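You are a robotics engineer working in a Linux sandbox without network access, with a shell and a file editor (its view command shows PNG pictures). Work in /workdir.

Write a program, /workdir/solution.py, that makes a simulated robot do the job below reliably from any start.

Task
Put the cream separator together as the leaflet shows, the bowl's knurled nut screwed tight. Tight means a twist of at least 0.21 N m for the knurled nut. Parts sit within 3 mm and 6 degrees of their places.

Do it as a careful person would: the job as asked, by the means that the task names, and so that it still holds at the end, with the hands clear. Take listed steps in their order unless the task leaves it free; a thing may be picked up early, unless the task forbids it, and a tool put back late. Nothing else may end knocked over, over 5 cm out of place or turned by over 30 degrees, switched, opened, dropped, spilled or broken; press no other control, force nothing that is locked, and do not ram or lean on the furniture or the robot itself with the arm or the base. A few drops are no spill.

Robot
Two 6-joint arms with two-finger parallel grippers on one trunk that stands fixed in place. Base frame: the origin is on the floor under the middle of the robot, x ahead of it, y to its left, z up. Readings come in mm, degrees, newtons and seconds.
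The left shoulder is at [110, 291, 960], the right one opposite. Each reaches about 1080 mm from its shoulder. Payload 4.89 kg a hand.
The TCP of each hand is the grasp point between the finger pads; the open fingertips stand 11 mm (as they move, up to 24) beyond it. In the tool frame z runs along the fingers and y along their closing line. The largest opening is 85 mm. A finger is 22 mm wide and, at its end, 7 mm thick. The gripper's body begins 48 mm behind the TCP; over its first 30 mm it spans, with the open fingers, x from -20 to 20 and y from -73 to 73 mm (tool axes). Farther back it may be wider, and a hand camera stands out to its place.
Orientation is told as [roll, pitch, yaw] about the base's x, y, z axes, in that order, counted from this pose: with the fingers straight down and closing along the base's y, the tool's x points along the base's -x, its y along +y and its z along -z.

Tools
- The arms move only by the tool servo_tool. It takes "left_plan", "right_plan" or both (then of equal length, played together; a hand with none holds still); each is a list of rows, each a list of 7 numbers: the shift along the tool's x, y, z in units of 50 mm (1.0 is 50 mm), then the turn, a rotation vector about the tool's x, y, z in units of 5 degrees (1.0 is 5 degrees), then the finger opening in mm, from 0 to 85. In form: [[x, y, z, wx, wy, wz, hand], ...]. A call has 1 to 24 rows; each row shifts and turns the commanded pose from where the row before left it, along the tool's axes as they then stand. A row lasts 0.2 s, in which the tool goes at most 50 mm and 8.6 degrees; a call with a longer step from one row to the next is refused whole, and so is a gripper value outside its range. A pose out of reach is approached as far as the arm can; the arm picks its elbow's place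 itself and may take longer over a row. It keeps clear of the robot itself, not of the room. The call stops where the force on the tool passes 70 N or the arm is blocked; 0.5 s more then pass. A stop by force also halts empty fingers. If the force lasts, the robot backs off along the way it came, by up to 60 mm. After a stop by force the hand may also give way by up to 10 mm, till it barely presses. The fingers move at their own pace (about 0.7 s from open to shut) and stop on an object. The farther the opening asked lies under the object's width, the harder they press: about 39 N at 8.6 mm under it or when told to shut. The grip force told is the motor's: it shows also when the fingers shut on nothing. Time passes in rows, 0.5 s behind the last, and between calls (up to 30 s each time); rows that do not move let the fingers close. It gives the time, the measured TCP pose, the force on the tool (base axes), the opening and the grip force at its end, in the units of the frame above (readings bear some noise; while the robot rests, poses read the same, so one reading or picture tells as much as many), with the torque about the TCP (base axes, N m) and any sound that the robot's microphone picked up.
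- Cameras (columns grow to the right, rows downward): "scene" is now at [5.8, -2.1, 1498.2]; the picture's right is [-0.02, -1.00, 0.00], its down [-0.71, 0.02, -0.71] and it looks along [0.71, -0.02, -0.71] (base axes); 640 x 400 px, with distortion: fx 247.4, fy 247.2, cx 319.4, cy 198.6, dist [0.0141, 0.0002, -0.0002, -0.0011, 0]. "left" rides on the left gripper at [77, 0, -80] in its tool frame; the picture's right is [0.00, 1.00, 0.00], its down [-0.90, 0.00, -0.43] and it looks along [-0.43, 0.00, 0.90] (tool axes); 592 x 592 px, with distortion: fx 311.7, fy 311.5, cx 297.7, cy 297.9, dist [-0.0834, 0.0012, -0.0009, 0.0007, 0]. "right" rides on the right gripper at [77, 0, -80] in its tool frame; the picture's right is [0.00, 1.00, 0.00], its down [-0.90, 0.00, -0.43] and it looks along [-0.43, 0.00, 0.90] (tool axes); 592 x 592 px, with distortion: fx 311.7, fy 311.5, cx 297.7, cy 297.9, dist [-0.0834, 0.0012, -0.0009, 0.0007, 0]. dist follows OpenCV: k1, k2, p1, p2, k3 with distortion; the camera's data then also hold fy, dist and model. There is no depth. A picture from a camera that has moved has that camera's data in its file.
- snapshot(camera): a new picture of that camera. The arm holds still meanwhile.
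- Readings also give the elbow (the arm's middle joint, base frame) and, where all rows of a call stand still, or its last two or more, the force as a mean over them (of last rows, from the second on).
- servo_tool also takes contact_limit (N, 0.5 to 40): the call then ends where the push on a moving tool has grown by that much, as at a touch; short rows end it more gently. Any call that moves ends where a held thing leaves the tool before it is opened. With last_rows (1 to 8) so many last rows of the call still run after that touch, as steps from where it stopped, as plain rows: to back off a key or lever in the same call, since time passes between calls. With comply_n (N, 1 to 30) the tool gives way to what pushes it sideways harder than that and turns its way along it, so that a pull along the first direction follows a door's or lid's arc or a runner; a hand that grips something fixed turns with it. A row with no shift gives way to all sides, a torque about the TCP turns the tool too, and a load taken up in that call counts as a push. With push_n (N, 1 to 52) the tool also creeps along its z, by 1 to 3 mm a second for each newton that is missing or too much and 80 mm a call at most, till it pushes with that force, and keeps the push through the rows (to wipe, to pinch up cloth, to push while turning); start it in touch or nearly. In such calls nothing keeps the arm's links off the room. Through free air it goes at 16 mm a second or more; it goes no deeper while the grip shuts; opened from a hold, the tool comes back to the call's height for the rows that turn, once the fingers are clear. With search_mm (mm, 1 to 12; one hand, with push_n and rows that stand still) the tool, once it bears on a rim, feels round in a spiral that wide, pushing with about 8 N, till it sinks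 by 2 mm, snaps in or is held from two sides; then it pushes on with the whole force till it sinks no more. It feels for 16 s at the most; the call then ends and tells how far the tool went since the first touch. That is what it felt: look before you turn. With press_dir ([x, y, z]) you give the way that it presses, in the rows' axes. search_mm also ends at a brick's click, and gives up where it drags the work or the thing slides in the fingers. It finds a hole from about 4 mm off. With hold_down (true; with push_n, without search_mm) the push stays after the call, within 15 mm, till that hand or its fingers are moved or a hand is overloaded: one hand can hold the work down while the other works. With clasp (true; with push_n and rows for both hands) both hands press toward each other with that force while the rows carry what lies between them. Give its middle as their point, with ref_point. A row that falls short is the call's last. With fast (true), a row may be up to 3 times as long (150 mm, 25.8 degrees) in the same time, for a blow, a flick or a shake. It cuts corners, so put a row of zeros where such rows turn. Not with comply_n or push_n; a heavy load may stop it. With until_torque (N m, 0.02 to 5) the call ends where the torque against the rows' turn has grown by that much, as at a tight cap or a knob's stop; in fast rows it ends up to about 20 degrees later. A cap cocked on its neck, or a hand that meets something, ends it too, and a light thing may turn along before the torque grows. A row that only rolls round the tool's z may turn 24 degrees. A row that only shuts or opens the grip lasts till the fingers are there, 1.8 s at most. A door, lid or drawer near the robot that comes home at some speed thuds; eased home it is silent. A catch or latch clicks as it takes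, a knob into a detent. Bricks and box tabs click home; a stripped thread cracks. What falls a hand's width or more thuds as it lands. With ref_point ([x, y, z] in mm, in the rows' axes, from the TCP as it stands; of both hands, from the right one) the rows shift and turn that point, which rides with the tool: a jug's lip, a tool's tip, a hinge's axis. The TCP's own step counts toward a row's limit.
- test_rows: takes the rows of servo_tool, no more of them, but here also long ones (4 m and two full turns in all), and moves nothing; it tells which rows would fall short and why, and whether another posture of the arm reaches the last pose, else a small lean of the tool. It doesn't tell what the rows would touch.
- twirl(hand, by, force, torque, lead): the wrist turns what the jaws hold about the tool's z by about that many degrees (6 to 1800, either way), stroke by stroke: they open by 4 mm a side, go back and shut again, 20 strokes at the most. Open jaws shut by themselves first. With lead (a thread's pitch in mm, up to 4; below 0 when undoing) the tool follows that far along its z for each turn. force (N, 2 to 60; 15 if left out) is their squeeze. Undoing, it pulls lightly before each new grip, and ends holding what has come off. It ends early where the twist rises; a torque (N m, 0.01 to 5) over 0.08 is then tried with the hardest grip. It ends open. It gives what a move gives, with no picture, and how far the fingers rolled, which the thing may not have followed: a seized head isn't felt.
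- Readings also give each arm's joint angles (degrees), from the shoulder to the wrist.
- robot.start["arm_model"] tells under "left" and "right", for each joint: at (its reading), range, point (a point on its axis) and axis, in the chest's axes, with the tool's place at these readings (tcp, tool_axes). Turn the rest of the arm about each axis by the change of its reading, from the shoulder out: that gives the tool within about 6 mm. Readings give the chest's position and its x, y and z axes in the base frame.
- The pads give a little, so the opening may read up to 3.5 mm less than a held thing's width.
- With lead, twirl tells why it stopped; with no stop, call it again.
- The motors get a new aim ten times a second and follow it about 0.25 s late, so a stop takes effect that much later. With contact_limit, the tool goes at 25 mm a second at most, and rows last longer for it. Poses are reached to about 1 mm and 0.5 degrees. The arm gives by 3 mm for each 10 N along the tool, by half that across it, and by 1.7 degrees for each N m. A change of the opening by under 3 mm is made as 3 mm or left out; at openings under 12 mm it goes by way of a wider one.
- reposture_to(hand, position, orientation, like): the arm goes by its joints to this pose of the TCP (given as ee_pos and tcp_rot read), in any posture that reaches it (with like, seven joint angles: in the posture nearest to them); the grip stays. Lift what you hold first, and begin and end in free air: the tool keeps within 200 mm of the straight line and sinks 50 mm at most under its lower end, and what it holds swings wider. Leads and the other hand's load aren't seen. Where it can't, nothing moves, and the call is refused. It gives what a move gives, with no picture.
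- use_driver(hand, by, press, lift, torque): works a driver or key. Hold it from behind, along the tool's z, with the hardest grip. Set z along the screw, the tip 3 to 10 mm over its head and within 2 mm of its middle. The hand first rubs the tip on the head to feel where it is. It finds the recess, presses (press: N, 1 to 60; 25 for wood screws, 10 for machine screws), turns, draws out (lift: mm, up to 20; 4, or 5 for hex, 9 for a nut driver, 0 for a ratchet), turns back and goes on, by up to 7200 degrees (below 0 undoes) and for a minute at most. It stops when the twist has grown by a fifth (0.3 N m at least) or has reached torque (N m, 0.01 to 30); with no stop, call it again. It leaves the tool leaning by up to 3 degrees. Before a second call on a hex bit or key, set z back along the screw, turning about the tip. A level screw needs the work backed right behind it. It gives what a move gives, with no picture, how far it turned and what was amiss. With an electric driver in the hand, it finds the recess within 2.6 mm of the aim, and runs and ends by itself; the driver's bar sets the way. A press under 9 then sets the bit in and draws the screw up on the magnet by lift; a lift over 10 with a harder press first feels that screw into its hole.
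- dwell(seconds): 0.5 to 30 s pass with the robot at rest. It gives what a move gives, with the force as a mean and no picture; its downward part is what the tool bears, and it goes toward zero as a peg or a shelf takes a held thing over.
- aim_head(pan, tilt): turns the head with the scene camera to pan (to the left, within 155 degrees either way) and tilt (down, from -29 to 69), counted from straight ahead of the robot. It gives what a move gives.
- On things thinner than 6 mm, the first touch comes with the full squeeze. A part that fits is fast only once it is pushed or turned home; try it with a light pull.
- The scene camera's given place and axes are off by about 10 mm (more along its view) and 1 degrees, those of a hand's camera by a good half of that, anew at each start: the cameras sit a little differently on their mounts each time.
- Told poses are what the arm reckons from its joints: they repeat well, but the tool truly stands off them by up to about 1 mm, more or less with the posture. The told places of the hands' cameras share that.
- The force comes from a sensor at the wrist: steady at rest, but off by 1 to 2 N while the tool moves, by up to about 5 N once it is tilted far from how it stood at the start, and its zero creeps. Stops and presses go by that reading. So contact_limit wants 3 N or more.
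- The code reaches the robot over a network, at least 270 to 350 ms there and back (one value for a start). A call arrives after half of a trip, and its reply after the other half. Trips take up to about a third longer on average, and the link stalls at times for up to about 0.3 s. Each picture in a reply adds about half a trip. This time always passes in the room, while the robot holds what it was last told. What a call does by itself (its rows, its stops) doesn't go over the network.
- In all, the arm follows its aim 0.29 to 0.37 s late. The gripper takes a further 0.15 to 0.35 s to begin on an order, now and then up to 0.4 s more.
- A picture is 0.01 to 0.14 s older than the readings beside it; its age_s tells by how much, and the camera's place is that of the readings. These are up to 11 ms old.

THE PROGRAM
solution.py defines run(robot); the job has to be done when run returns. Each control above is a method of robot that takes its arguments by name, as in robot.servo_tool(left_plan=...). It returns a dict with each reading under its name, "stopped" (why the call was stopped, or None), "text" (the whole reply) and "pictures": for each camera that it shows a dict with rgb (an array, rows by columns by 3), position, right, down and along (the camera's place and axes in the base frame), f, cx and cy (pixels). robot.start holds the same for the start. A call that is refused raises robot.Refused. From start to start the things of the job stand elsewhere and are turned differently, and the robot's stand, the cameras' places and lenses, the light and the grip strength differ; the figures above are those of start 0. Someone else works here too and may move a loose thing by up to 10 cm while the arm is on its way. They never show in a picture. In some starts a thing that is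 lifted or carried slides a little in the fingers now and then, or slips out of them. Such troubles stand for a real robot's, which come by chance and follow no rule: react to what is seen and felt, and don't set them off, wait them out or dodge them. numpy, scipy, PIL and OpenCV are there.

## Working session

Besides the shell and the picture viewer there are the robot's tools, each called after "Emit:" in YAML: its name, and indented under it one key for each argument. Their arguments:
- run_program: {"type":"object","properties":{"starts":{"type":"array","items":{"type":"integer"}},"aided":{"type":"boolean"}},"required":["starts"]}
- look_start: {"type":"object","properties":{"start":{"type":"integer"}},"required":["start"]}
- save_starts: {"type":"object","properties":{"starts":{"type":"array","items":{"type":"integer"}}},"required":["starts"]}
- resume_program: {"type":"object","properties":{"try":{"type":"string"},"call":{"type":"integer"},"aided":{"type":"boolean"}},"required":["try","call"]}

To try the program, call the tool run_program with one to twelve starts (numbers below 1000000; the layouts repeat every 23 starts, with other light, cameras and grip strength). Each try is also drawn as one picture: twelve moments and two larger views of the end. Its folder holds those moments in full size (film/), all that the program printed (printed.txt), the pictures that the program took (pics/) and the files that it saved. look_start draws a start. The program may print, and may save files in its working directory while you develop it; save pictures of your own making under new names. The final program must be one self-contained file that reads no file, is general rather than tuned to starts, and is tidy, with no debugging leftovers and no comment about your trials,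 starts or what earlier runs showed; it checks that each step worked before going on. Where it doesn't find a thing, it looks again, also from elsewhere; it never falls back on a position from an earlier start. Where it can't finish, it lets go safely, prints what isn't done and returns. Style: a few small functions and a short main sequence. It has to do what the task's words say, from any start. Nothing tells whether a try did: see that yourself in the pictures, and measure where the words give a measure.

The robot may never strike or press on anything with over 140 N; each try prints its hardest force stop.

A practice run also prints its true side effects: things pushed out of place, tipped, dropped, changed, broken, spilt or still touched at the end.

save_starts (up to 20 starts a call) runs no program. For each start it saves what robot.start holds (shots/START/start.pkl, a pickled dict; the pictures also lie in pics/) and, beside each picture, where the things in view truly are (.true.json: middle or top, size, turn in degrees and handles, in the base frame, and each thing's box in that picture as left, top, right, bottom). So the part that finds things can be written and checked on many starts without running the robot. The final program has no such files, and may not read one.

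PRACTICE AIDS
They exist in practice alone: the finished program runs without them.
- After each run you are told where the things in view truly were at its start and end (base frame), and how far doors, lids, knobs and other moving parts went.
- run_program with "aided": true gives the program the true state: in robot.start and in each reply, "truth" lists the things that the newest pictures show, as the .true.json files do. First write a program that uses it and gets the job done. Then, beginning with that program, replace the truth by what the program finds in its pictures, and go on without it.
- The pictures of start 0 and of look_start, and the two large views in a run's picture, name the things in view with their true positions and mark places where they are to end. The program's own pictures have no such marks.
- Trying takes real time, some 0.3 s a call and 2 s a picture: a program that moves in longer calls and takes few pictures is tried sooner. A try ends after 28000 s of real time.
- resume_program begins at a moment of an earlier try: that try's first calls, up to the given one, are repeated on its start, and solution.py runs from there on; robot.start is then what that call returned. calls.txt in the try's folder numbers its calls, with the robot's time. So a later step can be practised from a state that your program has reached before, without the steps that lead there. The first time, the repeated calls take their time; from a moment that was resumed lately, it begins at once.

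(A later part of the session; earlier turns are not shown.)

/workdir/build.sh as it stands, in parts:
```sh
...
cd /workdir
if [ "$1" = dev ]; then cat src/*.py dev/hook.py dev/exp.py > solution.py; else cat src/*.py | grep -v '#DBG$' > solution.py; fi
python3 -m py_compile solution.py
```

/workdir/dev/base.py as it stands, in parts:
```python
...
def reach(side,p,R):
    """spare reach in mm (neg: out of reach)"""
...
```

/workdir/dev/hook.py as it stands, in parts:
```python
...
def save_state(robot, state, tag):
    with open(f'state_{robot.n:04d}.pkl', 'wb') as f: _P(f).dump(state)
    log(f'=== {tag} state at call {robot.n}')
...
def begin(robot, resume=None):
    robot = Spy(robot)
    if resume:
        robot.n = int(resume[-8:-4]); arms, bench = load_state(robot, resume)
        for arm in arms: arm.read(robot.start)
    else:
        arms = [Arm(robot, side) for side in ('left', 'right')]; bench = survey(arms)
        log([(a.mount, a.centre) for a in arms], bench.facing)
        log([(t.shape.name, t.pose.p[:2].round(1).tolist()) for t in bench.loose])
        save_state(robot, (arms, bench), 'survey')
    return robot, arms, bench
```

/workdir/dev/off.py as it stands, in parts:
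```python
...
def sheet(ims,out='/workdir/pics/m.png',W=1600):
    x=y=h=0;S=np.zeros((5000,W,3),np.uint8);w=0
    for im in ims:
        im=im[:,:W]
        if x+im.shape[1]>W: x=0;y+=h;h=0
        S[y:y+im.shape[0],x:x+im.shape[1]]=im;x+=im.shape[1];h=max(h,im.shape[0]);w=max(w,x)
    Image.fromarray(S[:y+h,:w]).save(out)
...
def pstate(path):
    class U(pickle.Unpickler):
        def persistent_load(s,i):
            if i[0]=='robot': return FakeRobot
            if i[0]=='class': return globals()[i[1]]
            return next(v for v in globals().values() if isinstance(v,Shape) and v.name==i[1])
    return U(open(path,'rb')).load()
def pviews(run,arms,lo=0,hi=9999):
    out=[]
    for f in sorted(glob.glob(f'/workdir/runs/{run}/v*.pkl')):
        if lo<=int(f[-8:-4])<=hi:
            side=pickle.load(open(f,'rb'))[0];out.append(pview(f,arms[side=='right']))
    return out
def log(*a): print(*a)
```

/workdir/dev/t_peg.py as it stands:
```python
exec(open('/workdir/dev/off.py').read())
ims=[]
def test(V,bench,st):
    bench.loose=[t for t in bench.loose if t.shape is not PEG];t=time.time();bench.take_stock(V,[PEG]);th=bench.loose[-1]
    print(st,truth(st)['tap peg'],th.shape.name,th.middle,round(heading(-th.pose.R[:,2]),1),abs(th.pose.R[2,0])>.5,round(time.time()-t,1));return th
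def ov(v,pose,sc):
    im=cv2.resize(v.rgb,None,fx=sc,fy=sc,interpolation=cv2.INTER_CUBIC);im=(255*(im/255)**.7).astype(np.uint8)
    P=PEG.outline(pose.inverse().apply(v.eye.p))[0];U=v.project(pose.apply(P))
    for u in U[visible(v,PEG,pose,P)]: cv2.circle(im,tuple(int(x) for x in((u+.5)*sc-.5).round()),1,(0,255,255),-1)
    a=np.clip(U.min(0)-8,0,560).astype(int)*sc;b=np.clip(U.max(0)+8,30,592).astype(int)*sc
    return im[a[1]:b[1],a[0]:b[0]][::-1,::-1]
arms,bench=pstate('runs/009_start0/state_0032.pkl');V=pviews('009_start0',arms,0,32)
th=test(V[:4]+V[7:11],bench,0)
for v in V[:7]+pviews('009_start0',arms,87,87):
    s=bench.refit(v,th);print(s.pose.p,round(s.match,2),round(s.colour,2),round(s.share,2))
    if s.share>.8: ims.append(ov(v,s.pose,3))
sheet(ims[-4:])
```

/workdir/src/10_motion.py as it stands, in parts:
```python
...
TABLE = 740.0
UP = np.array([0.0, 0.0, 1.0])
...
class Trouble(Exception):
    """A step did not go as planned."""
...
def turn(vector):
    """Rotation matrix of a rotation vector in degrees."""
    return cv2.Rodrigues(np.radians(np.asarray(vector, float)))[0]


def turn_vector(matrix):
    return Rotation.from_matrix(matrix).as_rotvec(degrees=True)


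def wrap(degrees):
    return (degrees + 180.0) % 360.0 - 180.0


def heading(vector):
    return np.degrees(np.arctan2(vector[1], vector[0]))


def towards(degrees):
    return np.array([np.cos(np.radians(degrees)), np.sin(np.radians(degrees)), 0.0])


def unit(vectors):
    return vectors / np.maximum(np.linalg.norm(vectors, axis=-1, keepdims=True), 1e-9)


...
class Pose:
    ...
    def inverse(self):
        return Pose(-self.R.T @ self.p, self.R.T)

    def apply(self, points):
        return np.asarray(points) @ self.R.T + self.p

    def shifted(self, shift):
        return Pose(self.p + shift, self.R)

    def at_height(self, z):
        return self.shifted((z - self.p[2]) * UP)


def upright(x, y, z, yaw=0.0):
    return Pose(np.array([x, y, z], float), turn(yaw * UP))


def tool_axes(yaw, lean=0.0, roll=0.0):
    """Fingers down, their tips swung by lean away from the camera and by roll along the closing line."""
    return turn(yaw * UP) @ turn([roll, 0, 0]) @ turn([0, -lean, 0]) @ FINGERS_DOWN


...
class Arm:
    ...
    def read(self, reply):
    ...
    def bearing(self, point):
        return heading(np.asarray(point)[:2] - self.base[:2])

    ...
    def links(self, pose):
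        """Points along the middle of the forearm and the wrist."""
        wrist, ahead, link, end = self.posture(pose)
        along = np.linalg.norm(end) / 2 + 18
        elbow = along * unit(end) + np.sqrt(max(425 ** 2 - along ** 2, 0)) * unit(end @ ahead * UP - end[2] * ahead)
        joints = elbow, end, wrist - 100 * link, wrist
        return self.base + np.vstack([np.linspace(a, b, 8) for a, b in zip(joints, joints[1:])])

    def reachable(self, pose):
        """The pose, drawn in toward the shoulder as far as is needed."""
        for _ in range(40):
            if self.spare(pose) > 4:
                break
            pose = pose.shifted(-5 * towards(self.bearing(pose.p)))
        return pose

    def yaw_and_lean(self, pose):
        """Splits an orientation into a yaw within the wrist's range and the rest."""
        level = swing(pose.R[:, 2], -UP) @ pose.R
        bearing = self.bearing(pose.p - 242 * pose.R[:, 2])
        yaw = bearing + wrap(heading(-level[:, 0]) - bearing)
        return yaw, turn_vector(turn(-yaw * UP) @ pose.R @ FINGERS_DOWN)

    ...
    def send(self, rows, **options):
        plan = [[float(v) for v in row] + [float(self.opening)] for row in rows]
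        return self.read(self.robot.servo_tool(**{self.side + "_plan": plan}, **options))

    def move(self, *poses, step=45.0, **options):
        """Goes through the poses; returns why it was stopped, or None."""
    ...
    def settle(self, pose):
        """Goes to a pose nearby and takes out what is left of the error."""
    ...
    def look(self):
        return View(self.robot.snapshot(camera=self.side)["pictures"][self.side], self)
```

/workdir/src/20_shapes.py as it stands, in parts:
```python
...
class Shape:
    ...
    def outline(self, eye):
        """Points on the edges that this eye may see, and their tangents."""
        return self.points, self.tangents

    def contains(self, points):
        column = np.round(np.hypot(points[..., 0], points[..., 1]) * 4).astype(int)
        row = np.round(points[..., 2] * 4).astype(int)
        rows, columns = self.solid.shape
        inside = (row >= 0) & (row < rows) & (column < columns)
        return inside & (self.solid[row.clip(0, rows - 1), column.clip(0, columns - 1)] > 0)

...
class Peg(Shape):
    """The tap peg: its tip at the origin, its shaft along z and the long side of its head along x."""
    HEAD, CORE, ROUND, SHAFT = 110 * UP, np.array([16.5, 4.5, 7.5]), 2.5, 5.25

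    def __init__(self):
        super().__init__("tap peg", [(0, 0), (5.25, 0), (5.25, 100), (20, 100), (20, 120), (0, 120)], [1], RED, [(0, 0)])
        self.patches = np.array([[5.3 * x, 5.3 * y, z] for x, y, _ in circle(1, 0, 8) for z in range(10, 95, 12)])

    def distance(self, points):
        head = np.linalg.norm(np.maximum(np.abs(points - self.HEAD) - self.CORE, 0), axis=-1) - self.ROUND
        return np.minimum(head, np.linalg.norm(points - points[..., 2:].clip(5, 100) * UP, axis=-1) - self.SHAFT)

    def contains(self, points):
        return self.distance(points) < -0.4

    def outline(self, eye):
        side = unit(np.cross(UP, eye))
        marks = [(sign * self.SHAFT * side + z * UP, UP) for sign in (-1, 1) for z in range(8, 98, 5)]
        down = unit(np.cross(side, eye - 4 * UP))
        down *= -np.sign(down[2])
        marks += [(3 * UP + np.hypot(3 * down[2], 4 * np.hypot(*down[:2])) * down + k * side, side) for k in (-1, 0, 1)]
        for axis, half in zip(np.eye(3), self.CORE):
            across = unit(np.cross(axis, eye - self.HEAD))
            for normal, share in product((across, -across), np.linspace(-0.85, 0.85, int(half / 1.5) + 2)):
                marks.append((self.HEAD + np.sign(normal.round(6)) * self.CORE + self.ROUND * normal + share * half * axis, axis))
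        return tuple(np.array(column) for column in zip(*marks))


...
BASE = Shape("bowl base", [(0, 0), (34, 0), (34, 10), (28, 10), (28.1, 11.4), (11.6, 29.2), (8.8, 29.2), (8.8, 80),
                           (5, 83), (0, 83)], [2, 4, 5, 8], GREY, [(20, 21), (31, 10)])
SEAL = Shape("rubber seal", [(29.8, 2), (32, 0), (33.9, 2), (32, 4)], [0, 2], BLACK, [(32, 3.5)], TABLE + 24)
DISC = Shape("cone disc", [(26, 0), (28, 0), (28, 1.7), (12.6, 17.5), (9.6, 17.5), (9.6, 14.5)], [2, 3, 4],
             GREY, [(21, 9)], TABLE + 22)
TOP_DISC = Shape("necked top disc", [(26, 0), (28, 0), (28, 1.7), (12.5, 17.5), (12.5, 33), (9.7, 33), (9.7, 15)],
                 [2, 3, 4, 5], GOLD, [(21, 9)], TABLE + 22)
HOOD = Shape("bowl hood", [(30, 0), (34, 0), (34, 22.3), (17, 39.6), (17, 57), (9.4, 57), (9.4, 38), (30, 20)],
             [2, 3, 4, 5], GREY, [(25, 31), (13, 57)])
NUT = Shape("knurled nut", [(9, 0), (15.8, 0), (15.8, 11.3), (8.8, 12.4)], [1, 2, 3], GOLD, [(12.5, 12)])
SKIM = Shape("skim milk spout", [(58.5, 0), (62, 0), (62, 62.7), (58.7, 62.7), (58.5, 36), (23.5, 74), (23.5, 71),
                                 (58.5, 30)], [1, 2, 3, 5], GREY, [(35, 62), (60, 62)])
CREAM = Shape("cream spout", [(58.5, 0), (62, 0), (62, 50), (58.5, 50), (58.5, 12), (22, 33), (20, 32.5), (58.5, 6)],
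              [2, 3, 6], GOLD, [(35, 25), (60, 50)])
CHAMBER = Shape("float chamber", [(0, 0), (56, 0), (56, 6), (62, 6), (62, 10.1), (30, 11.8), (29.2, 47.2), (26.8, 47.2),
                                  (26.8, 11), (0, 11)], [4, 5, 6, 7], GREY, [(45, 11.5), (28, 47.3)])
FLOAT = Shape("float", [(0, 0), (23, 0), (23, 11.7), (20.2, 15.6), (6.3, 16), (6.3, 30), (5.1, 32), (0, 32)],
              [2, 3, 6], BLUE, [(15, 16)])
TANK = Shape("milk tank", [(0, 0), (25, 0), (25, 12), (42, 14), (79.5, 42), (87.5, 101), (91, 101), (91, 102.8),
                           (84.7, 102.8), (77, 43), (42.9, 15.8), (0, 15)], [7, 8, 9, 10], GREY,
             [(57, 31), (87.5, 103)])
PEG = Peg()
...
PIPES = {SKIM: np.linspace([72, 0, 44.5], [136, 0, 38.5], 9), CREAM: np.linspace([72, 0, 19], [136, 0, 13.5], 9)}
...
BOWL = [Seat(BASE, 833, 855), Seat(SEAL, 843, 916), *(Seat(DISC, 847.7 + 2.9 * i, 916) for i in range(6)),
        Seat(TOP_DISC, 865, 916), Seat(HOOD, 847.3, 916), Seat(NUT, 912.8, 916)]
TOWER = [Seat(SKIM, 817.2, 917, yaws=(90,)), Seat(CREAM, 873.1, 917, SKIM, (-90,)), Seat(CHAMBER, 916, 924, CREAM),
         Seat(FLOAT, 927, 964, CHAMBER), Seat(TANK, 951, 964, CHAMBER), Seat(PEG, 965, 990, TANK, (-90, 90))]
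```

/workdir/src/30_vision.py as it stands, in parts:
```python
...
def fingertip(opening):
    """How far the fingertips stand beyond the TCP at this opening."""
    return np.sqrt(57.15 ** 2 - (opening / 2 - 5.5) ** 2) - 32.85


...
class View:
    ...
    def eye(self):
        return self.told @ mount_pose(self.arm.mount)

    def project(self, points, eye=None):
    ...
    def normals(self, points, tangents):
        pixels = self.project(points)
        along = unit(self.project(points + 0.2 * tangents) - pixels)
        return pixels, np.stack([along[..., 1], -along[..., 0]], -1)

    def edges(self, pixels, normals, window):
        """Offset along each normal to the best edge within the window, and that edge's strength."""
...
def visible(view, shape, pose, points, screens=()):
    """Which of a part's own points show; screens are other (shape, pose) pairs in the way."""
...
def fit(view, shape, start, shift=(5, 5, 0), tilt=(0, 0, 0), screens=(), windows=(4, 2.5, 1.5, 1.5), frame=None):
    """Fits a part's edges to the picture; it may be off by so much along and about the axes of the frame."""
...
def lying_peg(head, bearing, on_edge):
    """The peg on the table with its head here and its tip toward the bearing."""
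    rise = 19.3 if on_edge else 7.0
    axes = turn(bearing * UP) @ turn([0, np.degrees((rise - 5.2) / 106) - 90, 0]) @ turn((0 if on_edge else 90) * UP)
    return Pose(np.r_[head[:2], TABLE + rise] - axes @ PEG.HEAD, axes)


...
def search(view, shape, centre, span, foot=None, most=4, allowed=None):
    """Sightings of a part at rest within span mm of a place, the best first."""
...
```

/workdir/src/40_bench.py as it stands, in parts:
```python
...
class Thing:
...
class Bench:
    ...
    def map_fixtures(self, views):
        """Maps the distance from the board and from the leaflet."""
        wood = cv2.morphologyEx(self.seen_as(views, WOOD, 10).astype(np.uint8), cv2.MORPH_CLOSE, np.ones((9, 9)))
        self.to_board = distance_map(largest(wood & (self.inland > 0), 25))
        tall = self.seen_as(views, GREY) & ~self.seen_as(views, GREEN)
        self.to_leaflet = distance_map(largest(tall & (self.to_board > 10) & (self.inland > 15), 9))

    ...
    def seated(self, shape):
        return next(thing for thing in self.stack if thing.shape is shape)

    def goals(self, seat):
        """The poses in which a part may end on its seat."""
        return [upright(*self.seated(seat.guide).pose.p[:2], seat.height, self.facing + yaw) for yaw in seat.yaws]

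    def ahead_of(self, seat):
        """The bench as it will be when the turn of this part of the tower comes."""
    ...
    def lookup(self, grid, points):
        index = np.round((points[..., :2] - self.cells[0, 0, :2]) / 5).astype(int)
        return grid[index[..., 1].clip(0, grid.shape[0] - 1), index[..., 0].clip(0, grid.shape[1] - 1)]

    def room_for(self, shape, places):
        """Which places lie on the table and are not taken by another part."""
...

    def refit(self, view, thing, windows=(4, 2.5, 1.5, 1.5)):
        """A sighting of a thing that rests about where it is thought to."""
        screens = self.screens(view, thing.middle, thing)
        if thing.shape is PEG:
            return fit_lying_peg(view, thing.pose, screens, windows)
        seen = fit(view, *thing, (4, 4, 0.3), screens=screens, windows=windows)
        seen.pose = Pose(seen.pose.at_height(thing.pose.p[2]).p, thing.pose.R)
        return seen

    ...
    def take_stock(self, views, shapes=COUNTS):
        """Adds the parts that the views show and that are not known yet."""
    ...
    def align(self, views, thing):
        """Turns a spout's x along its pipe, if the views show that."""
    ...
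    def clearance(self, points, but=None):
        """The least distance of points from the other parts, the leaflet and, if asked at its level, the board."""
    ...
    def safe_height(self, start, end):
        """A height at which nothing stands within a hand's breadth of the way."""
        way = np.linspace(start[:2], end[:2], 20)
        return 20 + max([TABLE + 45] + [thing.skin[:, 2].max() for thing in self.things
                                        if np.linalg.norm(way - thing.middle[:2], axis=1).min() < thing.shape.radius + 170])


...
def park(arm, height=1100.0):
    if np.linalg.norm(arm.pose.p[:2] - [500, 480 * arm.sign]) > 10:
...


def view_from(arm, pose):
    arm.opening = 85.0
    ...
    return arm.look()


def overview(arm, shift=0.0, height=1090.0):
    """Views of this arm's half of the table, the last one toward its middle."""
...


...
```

View /workdir/pics/m.png

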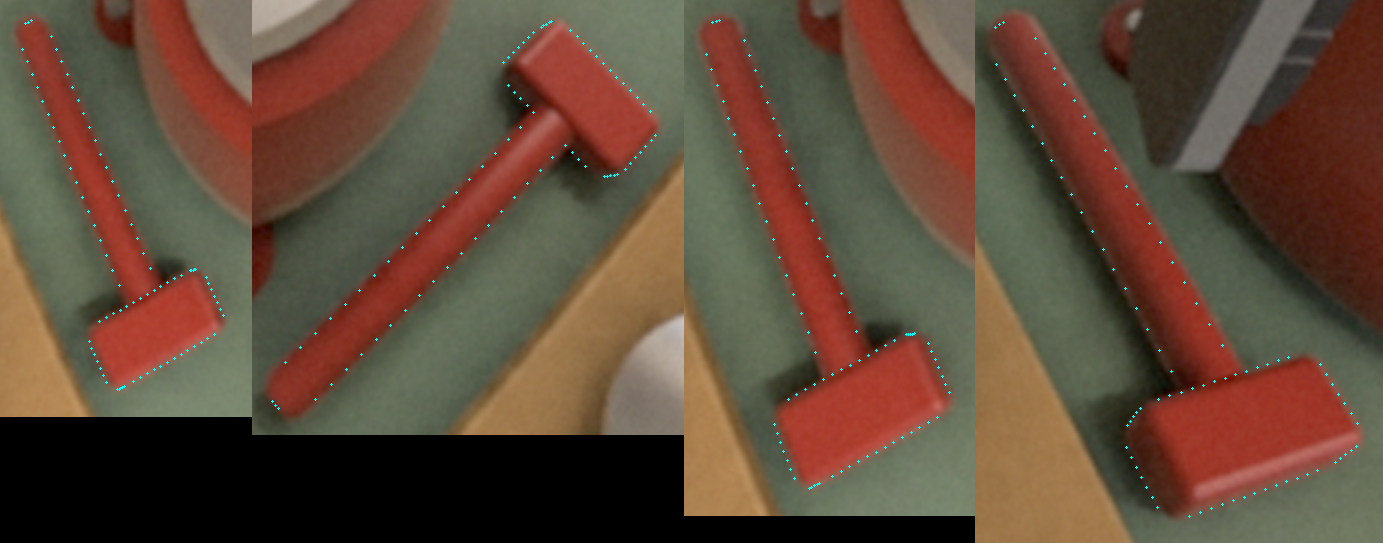

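```bash
cd /workdir && cat >> dev/t_peg.py <<'EOF'
VV=[v for v in V[:7]+V[9:14]+pviews('009_start0',arms,87,114)+pviews('016_start0',arms,359,361) if v.opening>80]
base=th.pose
def setdims(x):
    PEG.CORE=np.array([16.5,4.5,7.5])+x[6:9];PEG.SHAFT=5.25+x[9];PEG.HEAD=(110+x[10])*UP;PEG.ROUND=2.5+x[11];return base@Pose(x[:3],turn(x[3:6]))
x=np.zeros(12)
for win in (4,3,2,1.5,1.5):
    pose=setdims(x);T=[]
    for v in VV:
        P,Tn=PEG.outline(pose.inverse().apply(v.eye.p));s=visible(v,PEG,pose,P,[bench.housing])
        if s.sum()<25: continue
        px,n=v.normals(pose.apply(P[s]),Tn[s]@pose.R.T);o,st=v.edges(px,n,win);T.append((v,s,px+o[:,None]*n,n,((st-2)/7).clip(0,1),len(P)))
    def f(x):
        pose=setdims(x);out=[]
        for v,s,px,n,w,k in T:
            P=PEG.outline(pose.inverse().apply(v.eye.p))[0]
            out.append(((v.project(pose.apply(P[s]))-px)*n).sum(1)*w if len(P)==k else np.full(len(w),9.))
        return np.concatenate(out+[x*.1])
    x=least_squares(f,x,loss='cauchy',f_scale=.5,diff_step=None,max_nfev=8).x
pose=setdims(x);print(len(T),'tip',pose.p,'head',pose.apply(PEG.HEAD),pose.R[2],PEG.CORE,PEG.ROUND,PEG.SHAFT,PEG.HEAD,np.mean(np.abs(f(x))))
sheet([ov(t[0],pose,3) for t in T[-5:]])
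EOF
sed -i 's/np.linspace(-0.85, 0.85, int(half \/ 1.5) + 2)/np.linspace(-0.85, 0.85, count)/; s/for axis, half in zip(np.eye(3), self.CORE):/for axis, half, count in zip(np.eye(3), self.CORE, (12, 4, 6)):/' src/20_shapes.py; python3 dev/t_peg.py | tail -1
```

```text
17 tip [808.01 109.34 746.77] head [697.75 112.8  747.34] [ 0.01 -1.    0.01] [15.57  4.13  6.83] 2.997699044873257 5.679436603318292 [  0.     0.   110.32] 0.3516374206385444
```

View /workdir/pics/m.png

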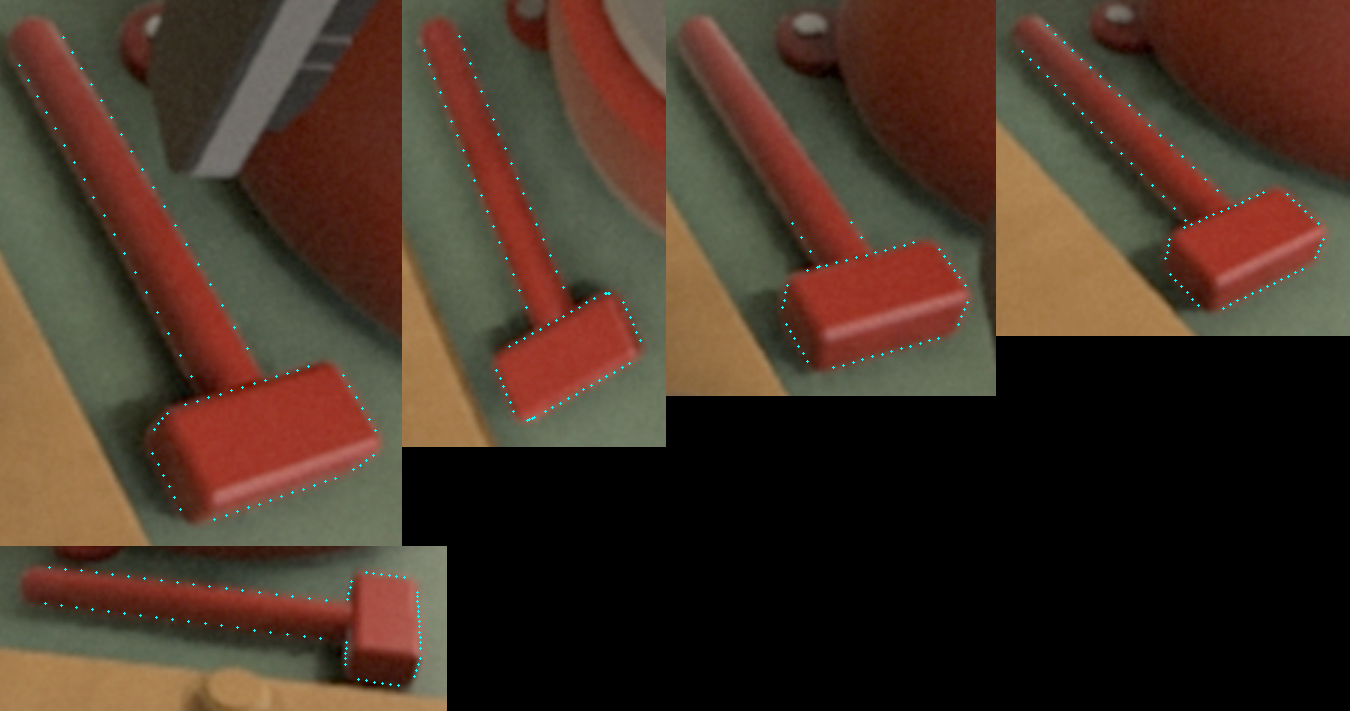

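```bash
cd /workdir && cat > dev/ed.py <<'EOF'
def edit(p,*pairs):
    s=open(p).read()
    for a,b in pairs:
        assert s.count(a)==1,(p,a,s.count(a))
        s=s.replace(a,b)
    open(p,'w').write(s)
def between(p,a,b):
    s=open(p).read();i=s.index(a);return s[i:s.index(b,i)] if b else s[i:]
EOF
python3 - <<'EOF'
exec(open('dev/ed.py').read())
p='src/20_shapes.py'
edit(p,("np.array([16.5, 4.5, 7.5]), 2.5, 5.25","np.array([15.7, 4.1, 6.9]), 3.0, 5.75"),("(5.25, 0), (5.25, 100)","(6, 0), (6, 100)"),("[5.3 * x, 5.3 * y, z]","[5.8 * x, 5.8 * y, z]"),
(between(p,"        head = np.linalg.norm(np.max","    def contains(self, points):\n        return self.dist"),'''        head = np.abs(points - self.HEAD) - self.CORE
        shaft = np.stack([np.hypot(points[..., 0], points[..., 1]) - self.SHAFT, np.abs(points[..., 2] - 55) - 55], -1)
        return np.minimum(*(np.linalg.norm(np.maximum(d, 0), axis=-1) for d in (head, shaft + self.ROUND))) - self.ROUND

'''),
(between(p,"        marks += [(3 * UP","        for axis, half"),'''        end = self.ROUND * (UP + down) + (self.SHAFT - self.ROUND) * unit(down * [1, 1, 0])
        marks += [(end + k * side, side) for k in np.linspace(-1, 1, 5)]
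'''))
edit('src/30_vision.py',("rise = 19.3 if on_edge else 7.0","rise = 19.3 if on_edge else 7.2"),("(rise - 5.2) / 106","(rise - 6.1) / 106"))
edit('dev/t_peg.py',("np.array([16.5,4.5,7.5])+x[6:9];PEG.SHAFT=5.25","np.array([15.7,4.1,6.9])+x[6:9];PEG.SHAFT=5.75"),("PEG.ROUND=2.5+x[11]","PEG.ROUND=3"))
EOF
python3 dev/t_peg.py | tail -9
cat > src/50_hands.py <<'EOF'


# ---------------------------------------------------------------- planning a move

@dataclass
class Grip:
    """The width between the pads, where they bear on a part and how far the fingertips reach past that place."""
    width: float
    height: float
    depth: float
    floor: float
    play: float
    offset: float = 0.0
    roll: float = 0.0

    def tool(self, foot, yaw, lean, side=0):
        """The tool's pose on a part with its foot here; the fingertips stay over the floor and over the table."""
        axes = tool_axes(yaw, lean, -self.roll * side)
        tips = foot + self.height * UP + side * self.offset * towards(yaw + 90) + self.depth * axes[:, 2]
        lowest = tips[2] - np.abs(axes[2, :2]) @ [11, self.width / 2 + 7]
        raised = max(max(foot[2] + self.floor, TABLE + 1) - lowest, 0)
        return Pose(tips + raised * UP - fingertip(self.width) * axes[:, 2], axes)


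GRIPS = {BASE: Grip(17.6, 62, 14, 35, 20), SEAL: Grip(6, 2, 4.5, -8, 9, 31.8, 15), DISC: Grip(56, 1, 4, -8, 12),
         TOP_DISC: Grip(25, 26, 7, 18, 16), HOOD: Grip(34, 49, 8, 40, 18), NUT: Grip(31.6, 8, 6, 1.5, 14),
         SKIM: Grip(4.5, 55, 5, 45, 10, 60.3), CREAM: Grip(4.8, 42, 7, 28, 12, 60.3),
         CHAMBER: Grip(59.2, 32, 12, 14, 16), FLOAT: Grip(12.8, 25, 7, 17.5, 10),
         TANK: Grip(7.5, 88, 14, 62, 20, 84.6, 13)}
BOWL_GRIP = Grip(68, 12, 9, -5, 17)
FLANGE = 850.0


def hull(opening):
    """Points on the outside of the gripper, its camera and the wrist, in the tool's frame."""
    half, tip = opening / 2, fingertip(opening)
    corners = np.array([(11, half, tip), (11, half + 7, tip), (11, half + 9, tip - 20), (13, half + 14, tip - 38),
                        (18, half / 2 + 48, -45), (20, half / 4 + 63, -72), (35, 38, -100), (42, 42, -230)])
    side = np.vstack([np.linspace(a, b, 3 + int(abs(a[2] - b[2]) / 15)) for a, b in zip(corners, corners[1:])])
    body = [side * [a, b, 1] for a, b in product((-1, 0, 1), (-1, 1))] + [side[-12:] * [a, 0, 1] for a in (-1, 1)]
    camera = np.vstack([np.linspace((58, y, -66), (98, y, -85), 4) for y in (-24, 0, 24)] + [(105, 24, -115), (105, -24, -115)])
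    return np.vstack(body + [camera, list(product((-20, 0, 20), (-25, 0, 25), (-48,)))])


def grasps(thing):
    """Ways to take a thing, as (cost, grip, tool pose)."""
    if thing.shape is PEG:
        on_edge = abs(thing.pose.R[2, 0]) > 0.5
        grips = [(110, Grip(14.2 if on_edge else 37.4, 2, 8, -20, 10))]
        grips += [(along, Grip(11.5, 0, 4.5, -20, 9, roll=12)) for along in (25, 50, 75)]
        for (along, grip), flip, lean, side in product(grips, (0, 180), range(-60, 46, 5), (-1, 0, 1)):
            if grip.roll or not side:
                yaw = heading(thing.pose.R[:, 2]) + flip
                yield abs(lean) / 3 + 8 * abs(side), grip, grip.tool(thing.pose.apply(along * UP), yaw, lean, side)
        return
    grip, own = GRIPS[thing.shape], heading(thing.pose.R[:, 0])
    on_bar = thing.shape is SEAL and thing.pose.p[2] > TABLE + 15
    yaws = own + np.array((-10, 0, 10, 170, 180, 190) if on_bar else range(0, 360, 10))
    for lean, side, yaw in product((0, 6, 12, 18, 24, 30, 38, 45), (-1, 1) if grip.offset else (0,), yaws):
        yield lean, grip, grip.tool(thing.pose.p, yaw, lean, side)


@dataclass
class Plan:
    """How an arm is to take a thing and bring it to a goal; held is the thing's pose in the tool's frame."""
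    arm: Arm
    thing: Thing
    grip: Grip
    held: Pose
    goal: Pose
    cost: float

    def tool(self, pose):
        return pose @ self.held.inverse()

    @property
    def carried(self):
        return Thing(self.thing.shape, self.arm.pose @ self.held)


def strain(arm, tool, rise):
    """How awkward a pose is for an arm; infinite where it cannot take it and rise from it."""
    spare = arm.spare(tool.shifted(rise * UP))
    spare = min(spare, arm.spare(tool)) if spare > 3 else spare
    twist = abs(wrap(heading(tool.R[:, 1]) - 90 - arm.bearing(tool.p)))
    return max(20 - spare, 0) + twist / 15 if spare > 3 else np.inf


def crowding(arm, bench, tool, opening, but):
    """How near the hand and the arm come to other things; infinite where they would touch."""
    gap = min(bench.clearance(tool.apply(hull(opening)), but), bench.clearance(arm.links(tool)) - 55)
    return 2 * max(12 - gap, 0) if gap > 1.5 else np.inf


def plan_move(arms, bench, thing, goals, rise, fits=lambda grip, held: True):
    """The easiest way to take a thing and to bring it down on one of the goals from rise mm above it."""
    lift = 45 if thing.pose.p[2] < TABLE + 40 else rise
    ways = [(cost + strain(arm, tool, lift), arm, grip, tool) for cost, grip, tool in grasps(thing) for arm in arms]
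    best = Plan(None, thing, None, None, None, np.inf)
    for cost, arm, grip, tool in sorted(ways, key=lambda way: way[0]):
        held = tool.inverse() @ thing.pose
        if cost >= best.cost:
            break
        if not fits(grip, held):
            continue
        end, goal = min(((strain(arm, goal @ held.inverse(), rise), goal) for goal in goals), key=lambda pair: pair[0])
        if cost + end < best.cost:
            cost += end + crowding(arm, bench, tool, grip.width + grip.play, thing)
            if goal.p[2] < TABLE + 30:
                cost += crowding(arm, bench, goal @ held.inverse(), grip.width + grip.play, thing)
            if cost < best.cost:
                best = Plan(arm, thing, grip, held, goal, cost)
    return best if best.arm else None


def plan_seating(arms, bench, thing, seat):
    """A plan that brings a thing to its seat; the peg has to be held by its head, with its tip in the camera's view."""
    def fits(grip, held):
        return thing.shape is not PEG or (not grip.roll and 0.48 < -held.R[0, 2] < 0.83 and held.R[2, 2] < 0)
    return plan_move(arms, bench, thing, bench.goals(seat), seat.entry + 12 - seat.height, fits)


def resting_poses(bench, thing, arm):
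    """Poses for a thing on free parts of the table, the roomiest and handiest first."""
    poses = []
    for x, y, yaw in product(range(640, 900, 40), range(-520, 560, 40), range(0, 360, 30)):
        if thing.shape is PEG:
            pose = lying_peg(np.array([x, y]), yaw, abs(thing.pose.R[2, 0]) > 0.5)
        elif yaw == 0 or thing.shape in PIPES:
            pose = upright(x, y, TABLE, yaw)
        else:
            continue
        skin = Thing(thing.shape, pose).skin
        room = min(bench.clearance(skin, Thing(PEG, pose)), bench.lookup(bench.inland, skin).min(),
                   np.linalg.norm(pose.p - bench.housing.pose.p) - 170)
        if room > 15:
            poses.append((np.linalg.norm(pose.p - thing.pose.p) / 10 - min(room, 45), pose))
    return [pose for _, pose in sorted(poses, key=lambda pair: pair[0])]


def plan_shift(arms, bench, thing, seat):
    """A plan that lays a thing where it can be taken for its seat later on."""
    others = copy(bench)
    others.loose = [other for other in bench.loose if other is not thing]
    later = others.ahead_of(seat) if seat in TOWER else others
    for pose in resting_poses(others, thing, None)[:120]:
        onward = plan_seating(arms, later, Thing(thing.shape, pose), seat)
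        spins = [pose] if thing.shape in (PEG, *PIPES) else [upright(*pose.p, yaw) for yaw in range(0, 360, 20)]
        if onward and onward.cost < 45 and (plan := plan_move(arms, bench, thing, spins, 45)):
            return plan
    return None
EOF
cat > src/60_work.py <<'EOF'


# ---------------------------------------------------------------- moving a part

def travel(arm, bench, goal):
    """Goes up, across and down to the goal, with room under the hand and what it holds."""
    hang = 25.0
    if arm.hold:
        load = arm.pose.inverse().apply(arm.hold.carried.skin)
        hang = max(hang, *(-(load @ pose.R[2]).min() for pose in (arm.pose, goal)))
        hang = np.linalg.norm(load, axis=1).max() if arm.hold.thing.shape is PEG else hang
    height = max(bench.safe_height(arm.pose.p, goal.p) + hang, goal.p[2])
    start = arm.pose.at_height(max(height, arm.pose.p[2]))
    way = [arm.reachable(arm.pose.shifted(min(start.p[2] - arm.pose.p[2], 40) * UP)), arm.reachable(start),
           arm.reachable(goal.at_height(height)), goal]
    if arm.move(*way) or np.linalg.norm(arm.pose.p - goal.p) > 8:
        raise Trouble("the hand did not get through")


def spot(arm, bench, thing):
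    """Takes a close look at a thing; true if it stands as it was thought to."""
    view, before = arm.look(), copy(thing)
    seen = bench.refit(view, thing)
    if seen.worth < 0.6:
        others = search(view, thing.shape, thing.pose.p, 15, thing.pose.p[2], 1, lambda spots: bench.room_for(PEG, spots) | (thing.shape is not PEG))
        poses = [s.pose if thing.shape is PEG else Pose(s.pose.at_height(thing.pose.p[2]).p, thing.pose.R) for s in others]
        seen = max([seen] + [bench.refit(view, Thing(thing.shape, pose), but=thing) for pose in poses], key=lambda s: s.worth)
    log('spot', thing.shape.name, seen.pose.p, seen.pose.p - thing.pose.p, round(seen.match, 2), round(seen.colour, 2), round(seen.share, 2)) #DBG
    if seen.worth < 0.4:
        bench.loose.remove(thing)
        bench.take_stock([view_from(arm, arm.pose.shifted(110 * UP))], [thing.shape])
        return False
    thing.pose = seen.pose
    bench.align([view], thing)
    return np.linalg.norm(thing.skin - before.skin, axis=1).max() < 8


def check_hold(plan):
    """Makes sure that the part is still in the hand and notes how it sits there; returns the picture."""
    arm, (shape, pose) = plan.arm, plan.carried
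    if not -3.5 < arm.width - plan.grip.width < 3:
        raise Trouble(f"the {shape.name} is not in the hand")
    view, pads = arm.look(), arm.pose @ upright(0, 0, fingertip(plan.grip.width) - plan.grip.depth)
    freedom = ((1, 0.3, 1), (0.5, 3, 0.5)) if not plan.grip.offset else ((2, 1, 2), (3, 3, 2))
    seen = fit(view, shape, pose, *freedom, frame=pads)
    for sink, tilt in product((0, 4, 8, 13), (0, -7, 7, -15, 15, -25, 25)) if seen.worth < 0.45 else ():
        guess = (pads @ Pose(np.zeros(3), turn([0, tilt, 0])) @ pads.inverse() @ pose).shifted(-sink * UP)
        seen = max(seen, fit(view, shape, guess, *freedom, windows=(7, 4, 2.5, 1.5), frame=pads), key=lambda s: s.worth)
    log('hold', shape.name, seen.pose.p - pose.p, turn_vector(seen.pose.R @ pose.R.T), round(seen.match, 2), round(seen.colour, 2), round(seen.share, 2)) #DBG
    if seen.worth < 0.3:
        raise Trouble(f"the {shape.name} is not seen in the hand")
    plan.held = arm.pose.inverse() @ seen.pose
    return view


def pick(arms, bench, plan):
    """Takes the planned thing; false if it turns out to stand elsewhere."""
    arm, thing, grip = plan.arm, plan.thing, plan.grip
    log('plan', thing.shape.name, arm.side, *arm.yaw_and_lean(plan.tool(thing.pose)), '->', *arm.yaw_and_lean(plan.tool(plan.goal)), plan.goal.p, round(plan.cost)) #DBG
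    park(arms[arm is arms[0]])
    tool = plan.tool(thing.pose)
    rise = max(thing.skin[:, 2].max() - tool.apply(hull(grip.width))[:, 2].min(), 0) + 8
    arm.opening = 85.0
    travel(arm, bench, arm.reachable(tool.shifted((rise + 20) * UP)))
    if not spot(arm, bench, thing):
        return False
    tool = plan.tool(thing.pose)
    arm.grip(grip.width + grip.play)
    if arm.move(tool.shifted(rise * UP), tool, step=5.0, contact_limit=5):
        raise Trouble(f"the fingers met something on the way to the {thing.shape.name}")
    arm.settle(tool)
    arm.grip(grip.width - 12)
    held = arm.pose.inverse() @ thing.pose
    plan.held = held.shifted([0, plan.held.p[1] - held.p[1], 0])
    bench.loose.remove(thing)
    arm.hold = plan
    if arm.move(arm.pose.shifted(30 * UP), step=6.0):
        raise Trouble(f"the {thing.shape.name} did not come up")
    check_hold(plan)
    return True


def release(plan, top):
    """Lets go and rises until the fingertips are over this height."""
    arm = plan.arm
    arm.grip(plan.grip.width + plan.grip.play)
    arm.hold = None
    rise = max(top - arm.pose.apply(hull(arm.opening))[:, 2].min(), 0)
    arm.move(arm.pose.shifted((rise + 3) * UP), step=10.0)
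    arm.opening = 85.0
    arm.move(arm.reachable(arm.pose.shifted(30 * UP)))
    arm.grip(85)


def lay_down(bench, plan):
    """Sets the held thing down on the table, at the plan's goal."""
    arm = plan.arm
    travel(arm, bench, arm.reachable(plan.tool(plan.goal).shifted(25 * UP)))
    check_hold(plan)
    arm.move(plan.tool(plan.goal).shifted(10 * UP), plan.tool(plan.goal).shifted(-4 * UP), step=2.0, contact_limit=3)
    thing = Thing(plan.thing.shape, plan.goal)
    release(plan, thing.skin[:, 2].max())
    bench.loose.append(thing)
    spot(arm, bench, thing)


def aim(bench, plan, seat):
    """Looks at the held part and at what guides it; returns the tool's pose with the part on its seat."""
    view, guide = check_hold(plan), bench.seated(seat.guide)
    seen = fit(view, *guide, (1, 1, 0), screens=[plan.carried] + [t for t in bench.stack if t is not guide])
    log('  guide', guide.shape.name, seen.pose.p - guide.pose.p, round(seen.match, 2), round(seen.share, 2)) #DBG
    centre = seen.pose.p if seen.worth > 0.55 else guide.pose.p
    return plan.tool(Pose(np.r_[centre[:2], seat.height], plan.goal.R))


def insert(bench, plan, seat):
    """Lowers the held part until it is home, or as far as the fingers may go."""
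    arm, above = plan.arm, seat.entry - seat.height
    travel(arm, bench, plan.tool(plan.goal).shifted((above + 10) * UP))
    for attempt in range(4):
        home = aim(bench, plan, seat)
        short = max(FLANGE - home.apply(hull(plan.grip.width))[:, 2].min(), -4) if seat.shape in (SEAL, DISC) else -4
        arm.settle(home.shifted((above + 4) * UP))
        if short < above - 30:
            arm.move(home.shifted((max(short, 0) + 8) * UP), step=4.0, contact_limit=5)
        if not arm.reply["stopped"]:
            arm.move(home.shifted(short * UP), step=1.5, contact_limit=4)
        if arm.pose.p[2] - home.p[2] > max(short, 0) + 2 and attempt:
            arm.send([[0] * 6] * 3, push_n=6, search_mm=3, press_dir=(-arm.pose.R[2]).tolist())
            arm.move(arm.pose.at_height(home.p[2] + short), step=1.5, contact_limit=4)
        log('put', seat.shape.name, plan.carried.pose.p, 'over seat', round(arm.pose.p[2] - home.p[2], 1), 'short', round(short, 1), arm.force) #DBG
        if arm.pose.p[2] - home.p[2] < max(short, 0) + 2:
            return
        arm.move(arm.pose.at_height(home.p[2] + above + 8), step=6.0)
    raise Trouble(f"the {seat.shape.name} does not go in")


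def check_seated(arm, bench, seat, goal):
    """Looks at how the part sits and enters it as seated, or else as loose."""
    view, shape = arm.look(), seat.shape
    screens = [thing for thing in bench.stack if thing.shape in (BASE, CHAMBER, TANK)]
    seen = max((fit(view, shape, goal.shifted(rise * UP), (1, 1, 3), (2, 2, 3), screens) for rise in (0, 3, 6, -3)),
               key=lambda sighting: sighting.worth)
    thing = Thing(shape, seen.pose)
    bench.align([view], thing)
    miss, tilt = seen.pose.p - goal.p, turn_vector(seen.pose.R @ goal.R.T)
    yaw = wrap(heading(thing.pose.R[:, 0]) - heading(goal.R[:, 0])) if shape in (PEG, *PIPES) else 0
    log('sits', shape.name, miss, tilt, round(yaw, 1), round(seen.match, 2), round(seen.colour, 2), round(seen.share, 2)) #DBG
    if seen.worth < 0.3:
        raise Trouble(f"the {shape.name} is not seen on its seat")
    if max(np.hypot(*miss[:2]), abs(miss[2])) > 2.7 or max(np.hypot(*tilt[:2]), abs(yaw)) > 4.5:
        bench.loose.append(thing)
        raise Trouble(f"the {shape.name} does not sit right")
    bench.stack.append(Thing(shape, Pose(seen.pose.at_height(seat.height).p, goal.R)))


def tighten(arms, bench):
    """One hand keeps the bowl from spinning while the other screws the nut down."""
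    nut, foot = bench.seated(NUT), bench.seated(BASE).pose.p
    turner, holder = sorted(arms, key=lambda arm: np.linalg.norm(arm.base - foot))
    park(holder)

    def on_nut():
        return Pose(nut.pose.p + (3 + fingertip(GRIPS[NUT].width)) * UP, tool_axes(turner.bearing(foot)))

    park(turner)
    ways = [(abs(lean - 58) + abs(yaw) / 3, BOWL_GRIP.tool(foot, holder.bearing(foot) + yaw, lean))
            for lean, yaw in product((52, 58, 64), range(-60, 61, 10))]
    rest = copy(bench)
    rest.stack = []
    side = min(ways, key=lambda way: way[0] + strain(holder, way[1], 0) + crowding(holder, rest, way[1], 85, None))[1]
    back = side.shifted(-65 * side.R[:, 2])
    log('tighten', turner.side, *holder.yaw_and_lean(side)) #DBG
    holder.opening = 85.0
    travel(holder, bench, back)
    if holder.move(side, step=5.0, contact_limit=5):
        raise Trouble("the hand cannot get at the bowl")
    holder.settle(side)
    holder.grip(BOWL_GRIP.width - 12)
    travel(turner, bench, on_nut().shifted(40 * UP))
    turner.opening = 47.0
    tight = False
    for _ in range(7):
        seen = max((fit(view, NUT, nut.pose.shifted(-sink * UP), (1, 1, 3), (2, 2, 0))
                    for view in [turner.look()] for sink in (0, 2, 4)), key=lambda sighting: sighting.worth)
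        log('nut', seen.pose.p, turn_vector(seen.pose.R @ nut.pose.R.T), round(seen.match, 2), tight) #DBG
        nut.pose = upright(*seen.pose.p) if seen.worth > 0.35 else nut.pose
        if tight:
            break
        turner.move(on_nut(), step=5.0, contact_limit=6)
        turner.settle(on_nut())
        tight = "torque" in (turner.read(turner.robot.twirl(hand=turner.side, by=840, lead=1.4, torque=0.35))["stopped"] or "")
    turner.move(turner.pose.shifted(40 * UP))
    park(turner)
    holder.grip(85)
    holder.move(back, step=10.0)
    holder.move(back.shifted(60 * UP - 40 * towards(heading(side.R[:, 2]))))
    if not tight or nut.pose.p[2] > 907:
        raise Trouble("the nut is not tight")
EOF
cat > src/90_main.py <<'EOF'


# ---------------------------------------------------------------- the job

def look_again(arms, bench, shift):
    """Forgets the loose parts and finds them anew, from other places."""
    views, height = [], max(1060, bench.safe_height(*[bench.housing.pose.p] * 2) + 40)
    for arm in arms:
        park(arm, height)
    for arm in arms:
        views += overview(arm, shift, height)
        park(arm, height)
    bench.loose = []
    bench.take_stock(views)


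def find(arms, bench, shape):
    """The loose parts of this shape, the nearest to the housing first."""
    for shift in (30, -50, 90, None):
        things = [thing for thing in bench.loose if thing.shape is shape]
        if things:
            return sorted(things, key=lambda thing: np.linalg.norm(thing.pose.p - bench.housing.pose.p))
        if shift:
            look_again(arms, bench, shift)
    raise Trouble(f"the {shape.name} is not to be found")


def recover(arms, bench):
    """Frees the hands after a mishap: what one still holds goes back on the table."""
    for arm in arms:
        plan = arm.hold
        if plan and arm.width > plan.grip.width - 3.5:
            raise SystemExit('recover with load') #DBG
        arm.hold = None
        arm.move(arm.reachable(arm.pose.shifted(60 * UP)), step=10.0)
        arm.grip(85)


def shift_aside(arms, bench, thing, seat):
    plan = plan_shift(arms, bench, thing, seat)
    if plan is None:
        raise Trouble(f"there is no way to take the {thing.shape.name}")
    if pick(arms, bench, plan):
        lay_down(bench, plan)


def make_way(arms, bench):
    """Shifts the parts that the tower would put out of reach."""
    for seat in TOWER[1:]:
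        for _ in range(3):
            try:
                thing = find(arms, bench, seat.shape)[0]
                if plan_seating(arms, bench.ahead_of(seat), thing, seat):
                    break
                shift_aside(arms, bench, thing, seat)
            except Trouble as trouble:
                print("Trying again:", trouble)
                recover(arms, bench)


def install(arms, bench, seat):
    """One step of the leaflet, tried until the part is seen on its seat."""
    for _ in range(8):
        things = find(arms, bench, seat.shape)
        try:
            plan = next(filter(None, (plan_seating(arms, bench, thing, seat) for thing in things)), None)
            if plan is None:
                shift_aside(arms, bench, things[0], seat)
            elif pick(arms, bench, plan):
                insert(bench, plan, seat)
                goal = Pose(plan.carried.pose.at_height(seat.height).p, plan.goal.R)
                release(plan, max(seat.entry, seat.height + seat.shape.height))
                return check_seated(plan.arm, bench, seat, goal)
        except Trouble as trouble:
            print("Trying again:", trouble)
            recover(arms, bench)
    raise Trouble(f"the {seat.shape.name} is not in its place")
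EOF
python3 - <<'EOF'
exec(open('dev/ed.py').read())
edit('src/40_bench.py',("def refit(self, view, thing, windows=(4, 2.5, 1.5, 1.5)):","def refit(self, view, thing, windows=(4, 2.5, 1.5, 1.5), but=None):"),("self.screens(view, thing.middle, thing)","self.screens(view, thing.middle, but or thing)"))
edit('dev/hook.py',("        log([(a.mount, a.centre) for a in arms], bench.facing)","        log([a.mount for a in arms], bench.facing)"))
EOF
cat > dev/exp.py <<'EOF'
RESUME = None
def run(robot):
    robot, arms, bench = begin(robot, RESUME)
    try:
        for i, seat in enumerate(BOWL + TOWER):
            if i + 1 < len(bench.stack): continue
            if seat is TOWER[0]:
                if bench.seated(NUT).pose.p[2] > 907: tighten(arms, bench); save_state(robot, (arms, bench), 'tight')
                make_way(arms, bench); save_state(robot, (arms, bench), 'way')
            install(arms, bench, seat); save_state(robot, (arms, bench), seat.shape.name)
        for arm in arms: park(arm)
        print('done')
    except BaseException as e:
        log(traceback.format_exc()); print('FAILED', repr(e))
EOF
cat > dev/t2.py <<'EOF'
exec(open('/workdir/dev/off.py').read())
arms,bench=pstate('runs/009_start0/state_0032.pkl');V=pviews('009_start0',arms,0,32);bench.take_stock(V[:4],[PEG]);bench.map_fixtures(V)
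def show(plan): return plan and (plan.arm.side,plan.grip.width,[np.round(x) for x in plan.arm.yaw_and_lean(plan.tool(plan.thing.pose))+plan.arm.yaw_and_lean(plan.tool(plan.goal))],plan.goal.p,round(plan.cost))
for seat in BOWL:
    t=time.time();th=next(t for t in bench.loose if t.shape is seat.shape);plan=plan_seating(arms,bench,th,seat);print(seat.shape.name,show(plan),round(time.time()-t,1))
    bench.loose.remove(th);bench.stack.append(Thing(seat.shape,plan.goal))
for seat in TOWER:
    t=time.time();th=next(t for t in bench.loose if t.shape is seat.shape);plan=plan_seating(arms,bench.ahead_of(seat),th,seat);print(seat.shape.name,show(plan),round(time.time()-t,1))
    if not plan: plan=plan_shift(arms,bench,th,seat);print('  shift',show(plan),round(time.time()-t,1))
EOF
python3 dev/t2.py | sed 's/np.float64//g;s/array//g' | tail -14
```

```text
[807.76 108.55 746.06] 0.79 0.75 1.0
[807.88 109.02 746.06] 0.93 0.95 0.51
[807.7  109.23 746.06] 0.87 0.72 1.0
[807.59 109.21 746.06] 0.91 0.85 1.0
[808.02 109.3  746.06] 0.96 0.92 1.0
[807.94 109.24 746.06] 0.89 0.82 1.0
[808.   109.47 746.06] 0.83 0.6 0.45
[807.87 109.24 746.06] 0.73 0.78 1.0
17 tip [807.52 109.37 746.74] head [697.75 112.82 747.35] [ 0.01 -1.    0.01] [15.57  4.12  6.83] 3 5.689298800391063 [  0.     0.   109.83] 0.3385054343825217
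cone disc ('left', 56, [(-20.0), ([0., 0., 0.]), (-30.0), ([0., 0., 0.])], ([750.01,  -0.23, 853.5 ]), 0) 0.0
cone disc ('left', 56, [(-10.0), ([0., 0., 0.]), (-30.0), ([0., 0., 0.])], ([750.01,  -0.23, 856.4 ]), 0) 0.0
cone disc ('left', 56, [(-10.0), ([0., 0., 0.]), (-30.0), ([0., 0., 0.])], ([750.01,  -0.23, 859.3 ]), 0) 0.0
cone disc ('left', 56, [(-10.0), ([ 0.,  0., -0.]), (-30.0), ([0., 0., 0.])], ([750.01,  -0.23, 862.2 ]), 0) 0.0
necked top disc ('left', 25, [(-20.0), ([ 0.,  0., -0.]), (-30.0), ([0., 0., 0.])], ([750.01,  -0.23, 865.  ]), 0) 0.0
bowl hood ('left', 34, [(10.0), ([0., 0., 0.]), (-30.0), ([0., 0., 0.])], ([750.01,  -0.23, 847.3 ]), 0) 0.0
knurled nut ('left', 31.6, [(-10.0), ([ 0.,  0., -0.]), (-30.0), ([0., 0., 0.])], ([750.01,  -0.23, 912.8 ]), 0) 0.0
skim milk spout ('left', 4.5, [(-52.0), ([0., 0., 0.]), (130.0), ([ 0.,  0., -0.])], ([750.01,  -0.23, 817.2 ]), 11) 0.1
cream spout ('right', 4.8, [(0.0), ([ -0., -18.,  -0.]), (90.0), ([  0., -18.,   0.])], ([750.01,  -0.23, 873.1 ]), 23) 0.1
float chamber ('right', 59.2, [(0.0), ([0., 0., 0.]), (30.0), ([ 0.,  0., -0.])], ([750.01,  -0.23, 916.  ]), 0) 0.0
float ('left', 12.8, [(-30.0), ([ 0.,  0., -0.]), (-30.0), ([ 0.,  0., -0.])], ([750.01,  -0.23, 927.  ]), 0) 0.1
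milk tank ('right', 7.5, [(-0.0), ([-13.,   0.,   0.]), (40.0), ([-13.,  -0.,  -0.])], ([750.01,  -0.23, 951.  ]), 0) 0.1
tap peg None 0.1
  shift ('left', 11.5, [(-2.0), ([-12.,  -0.,   0.]), (-60.0), ([-12.,   0.,   0.])], ([935.  , 384.74, 746.06]), 26) 1.9
```

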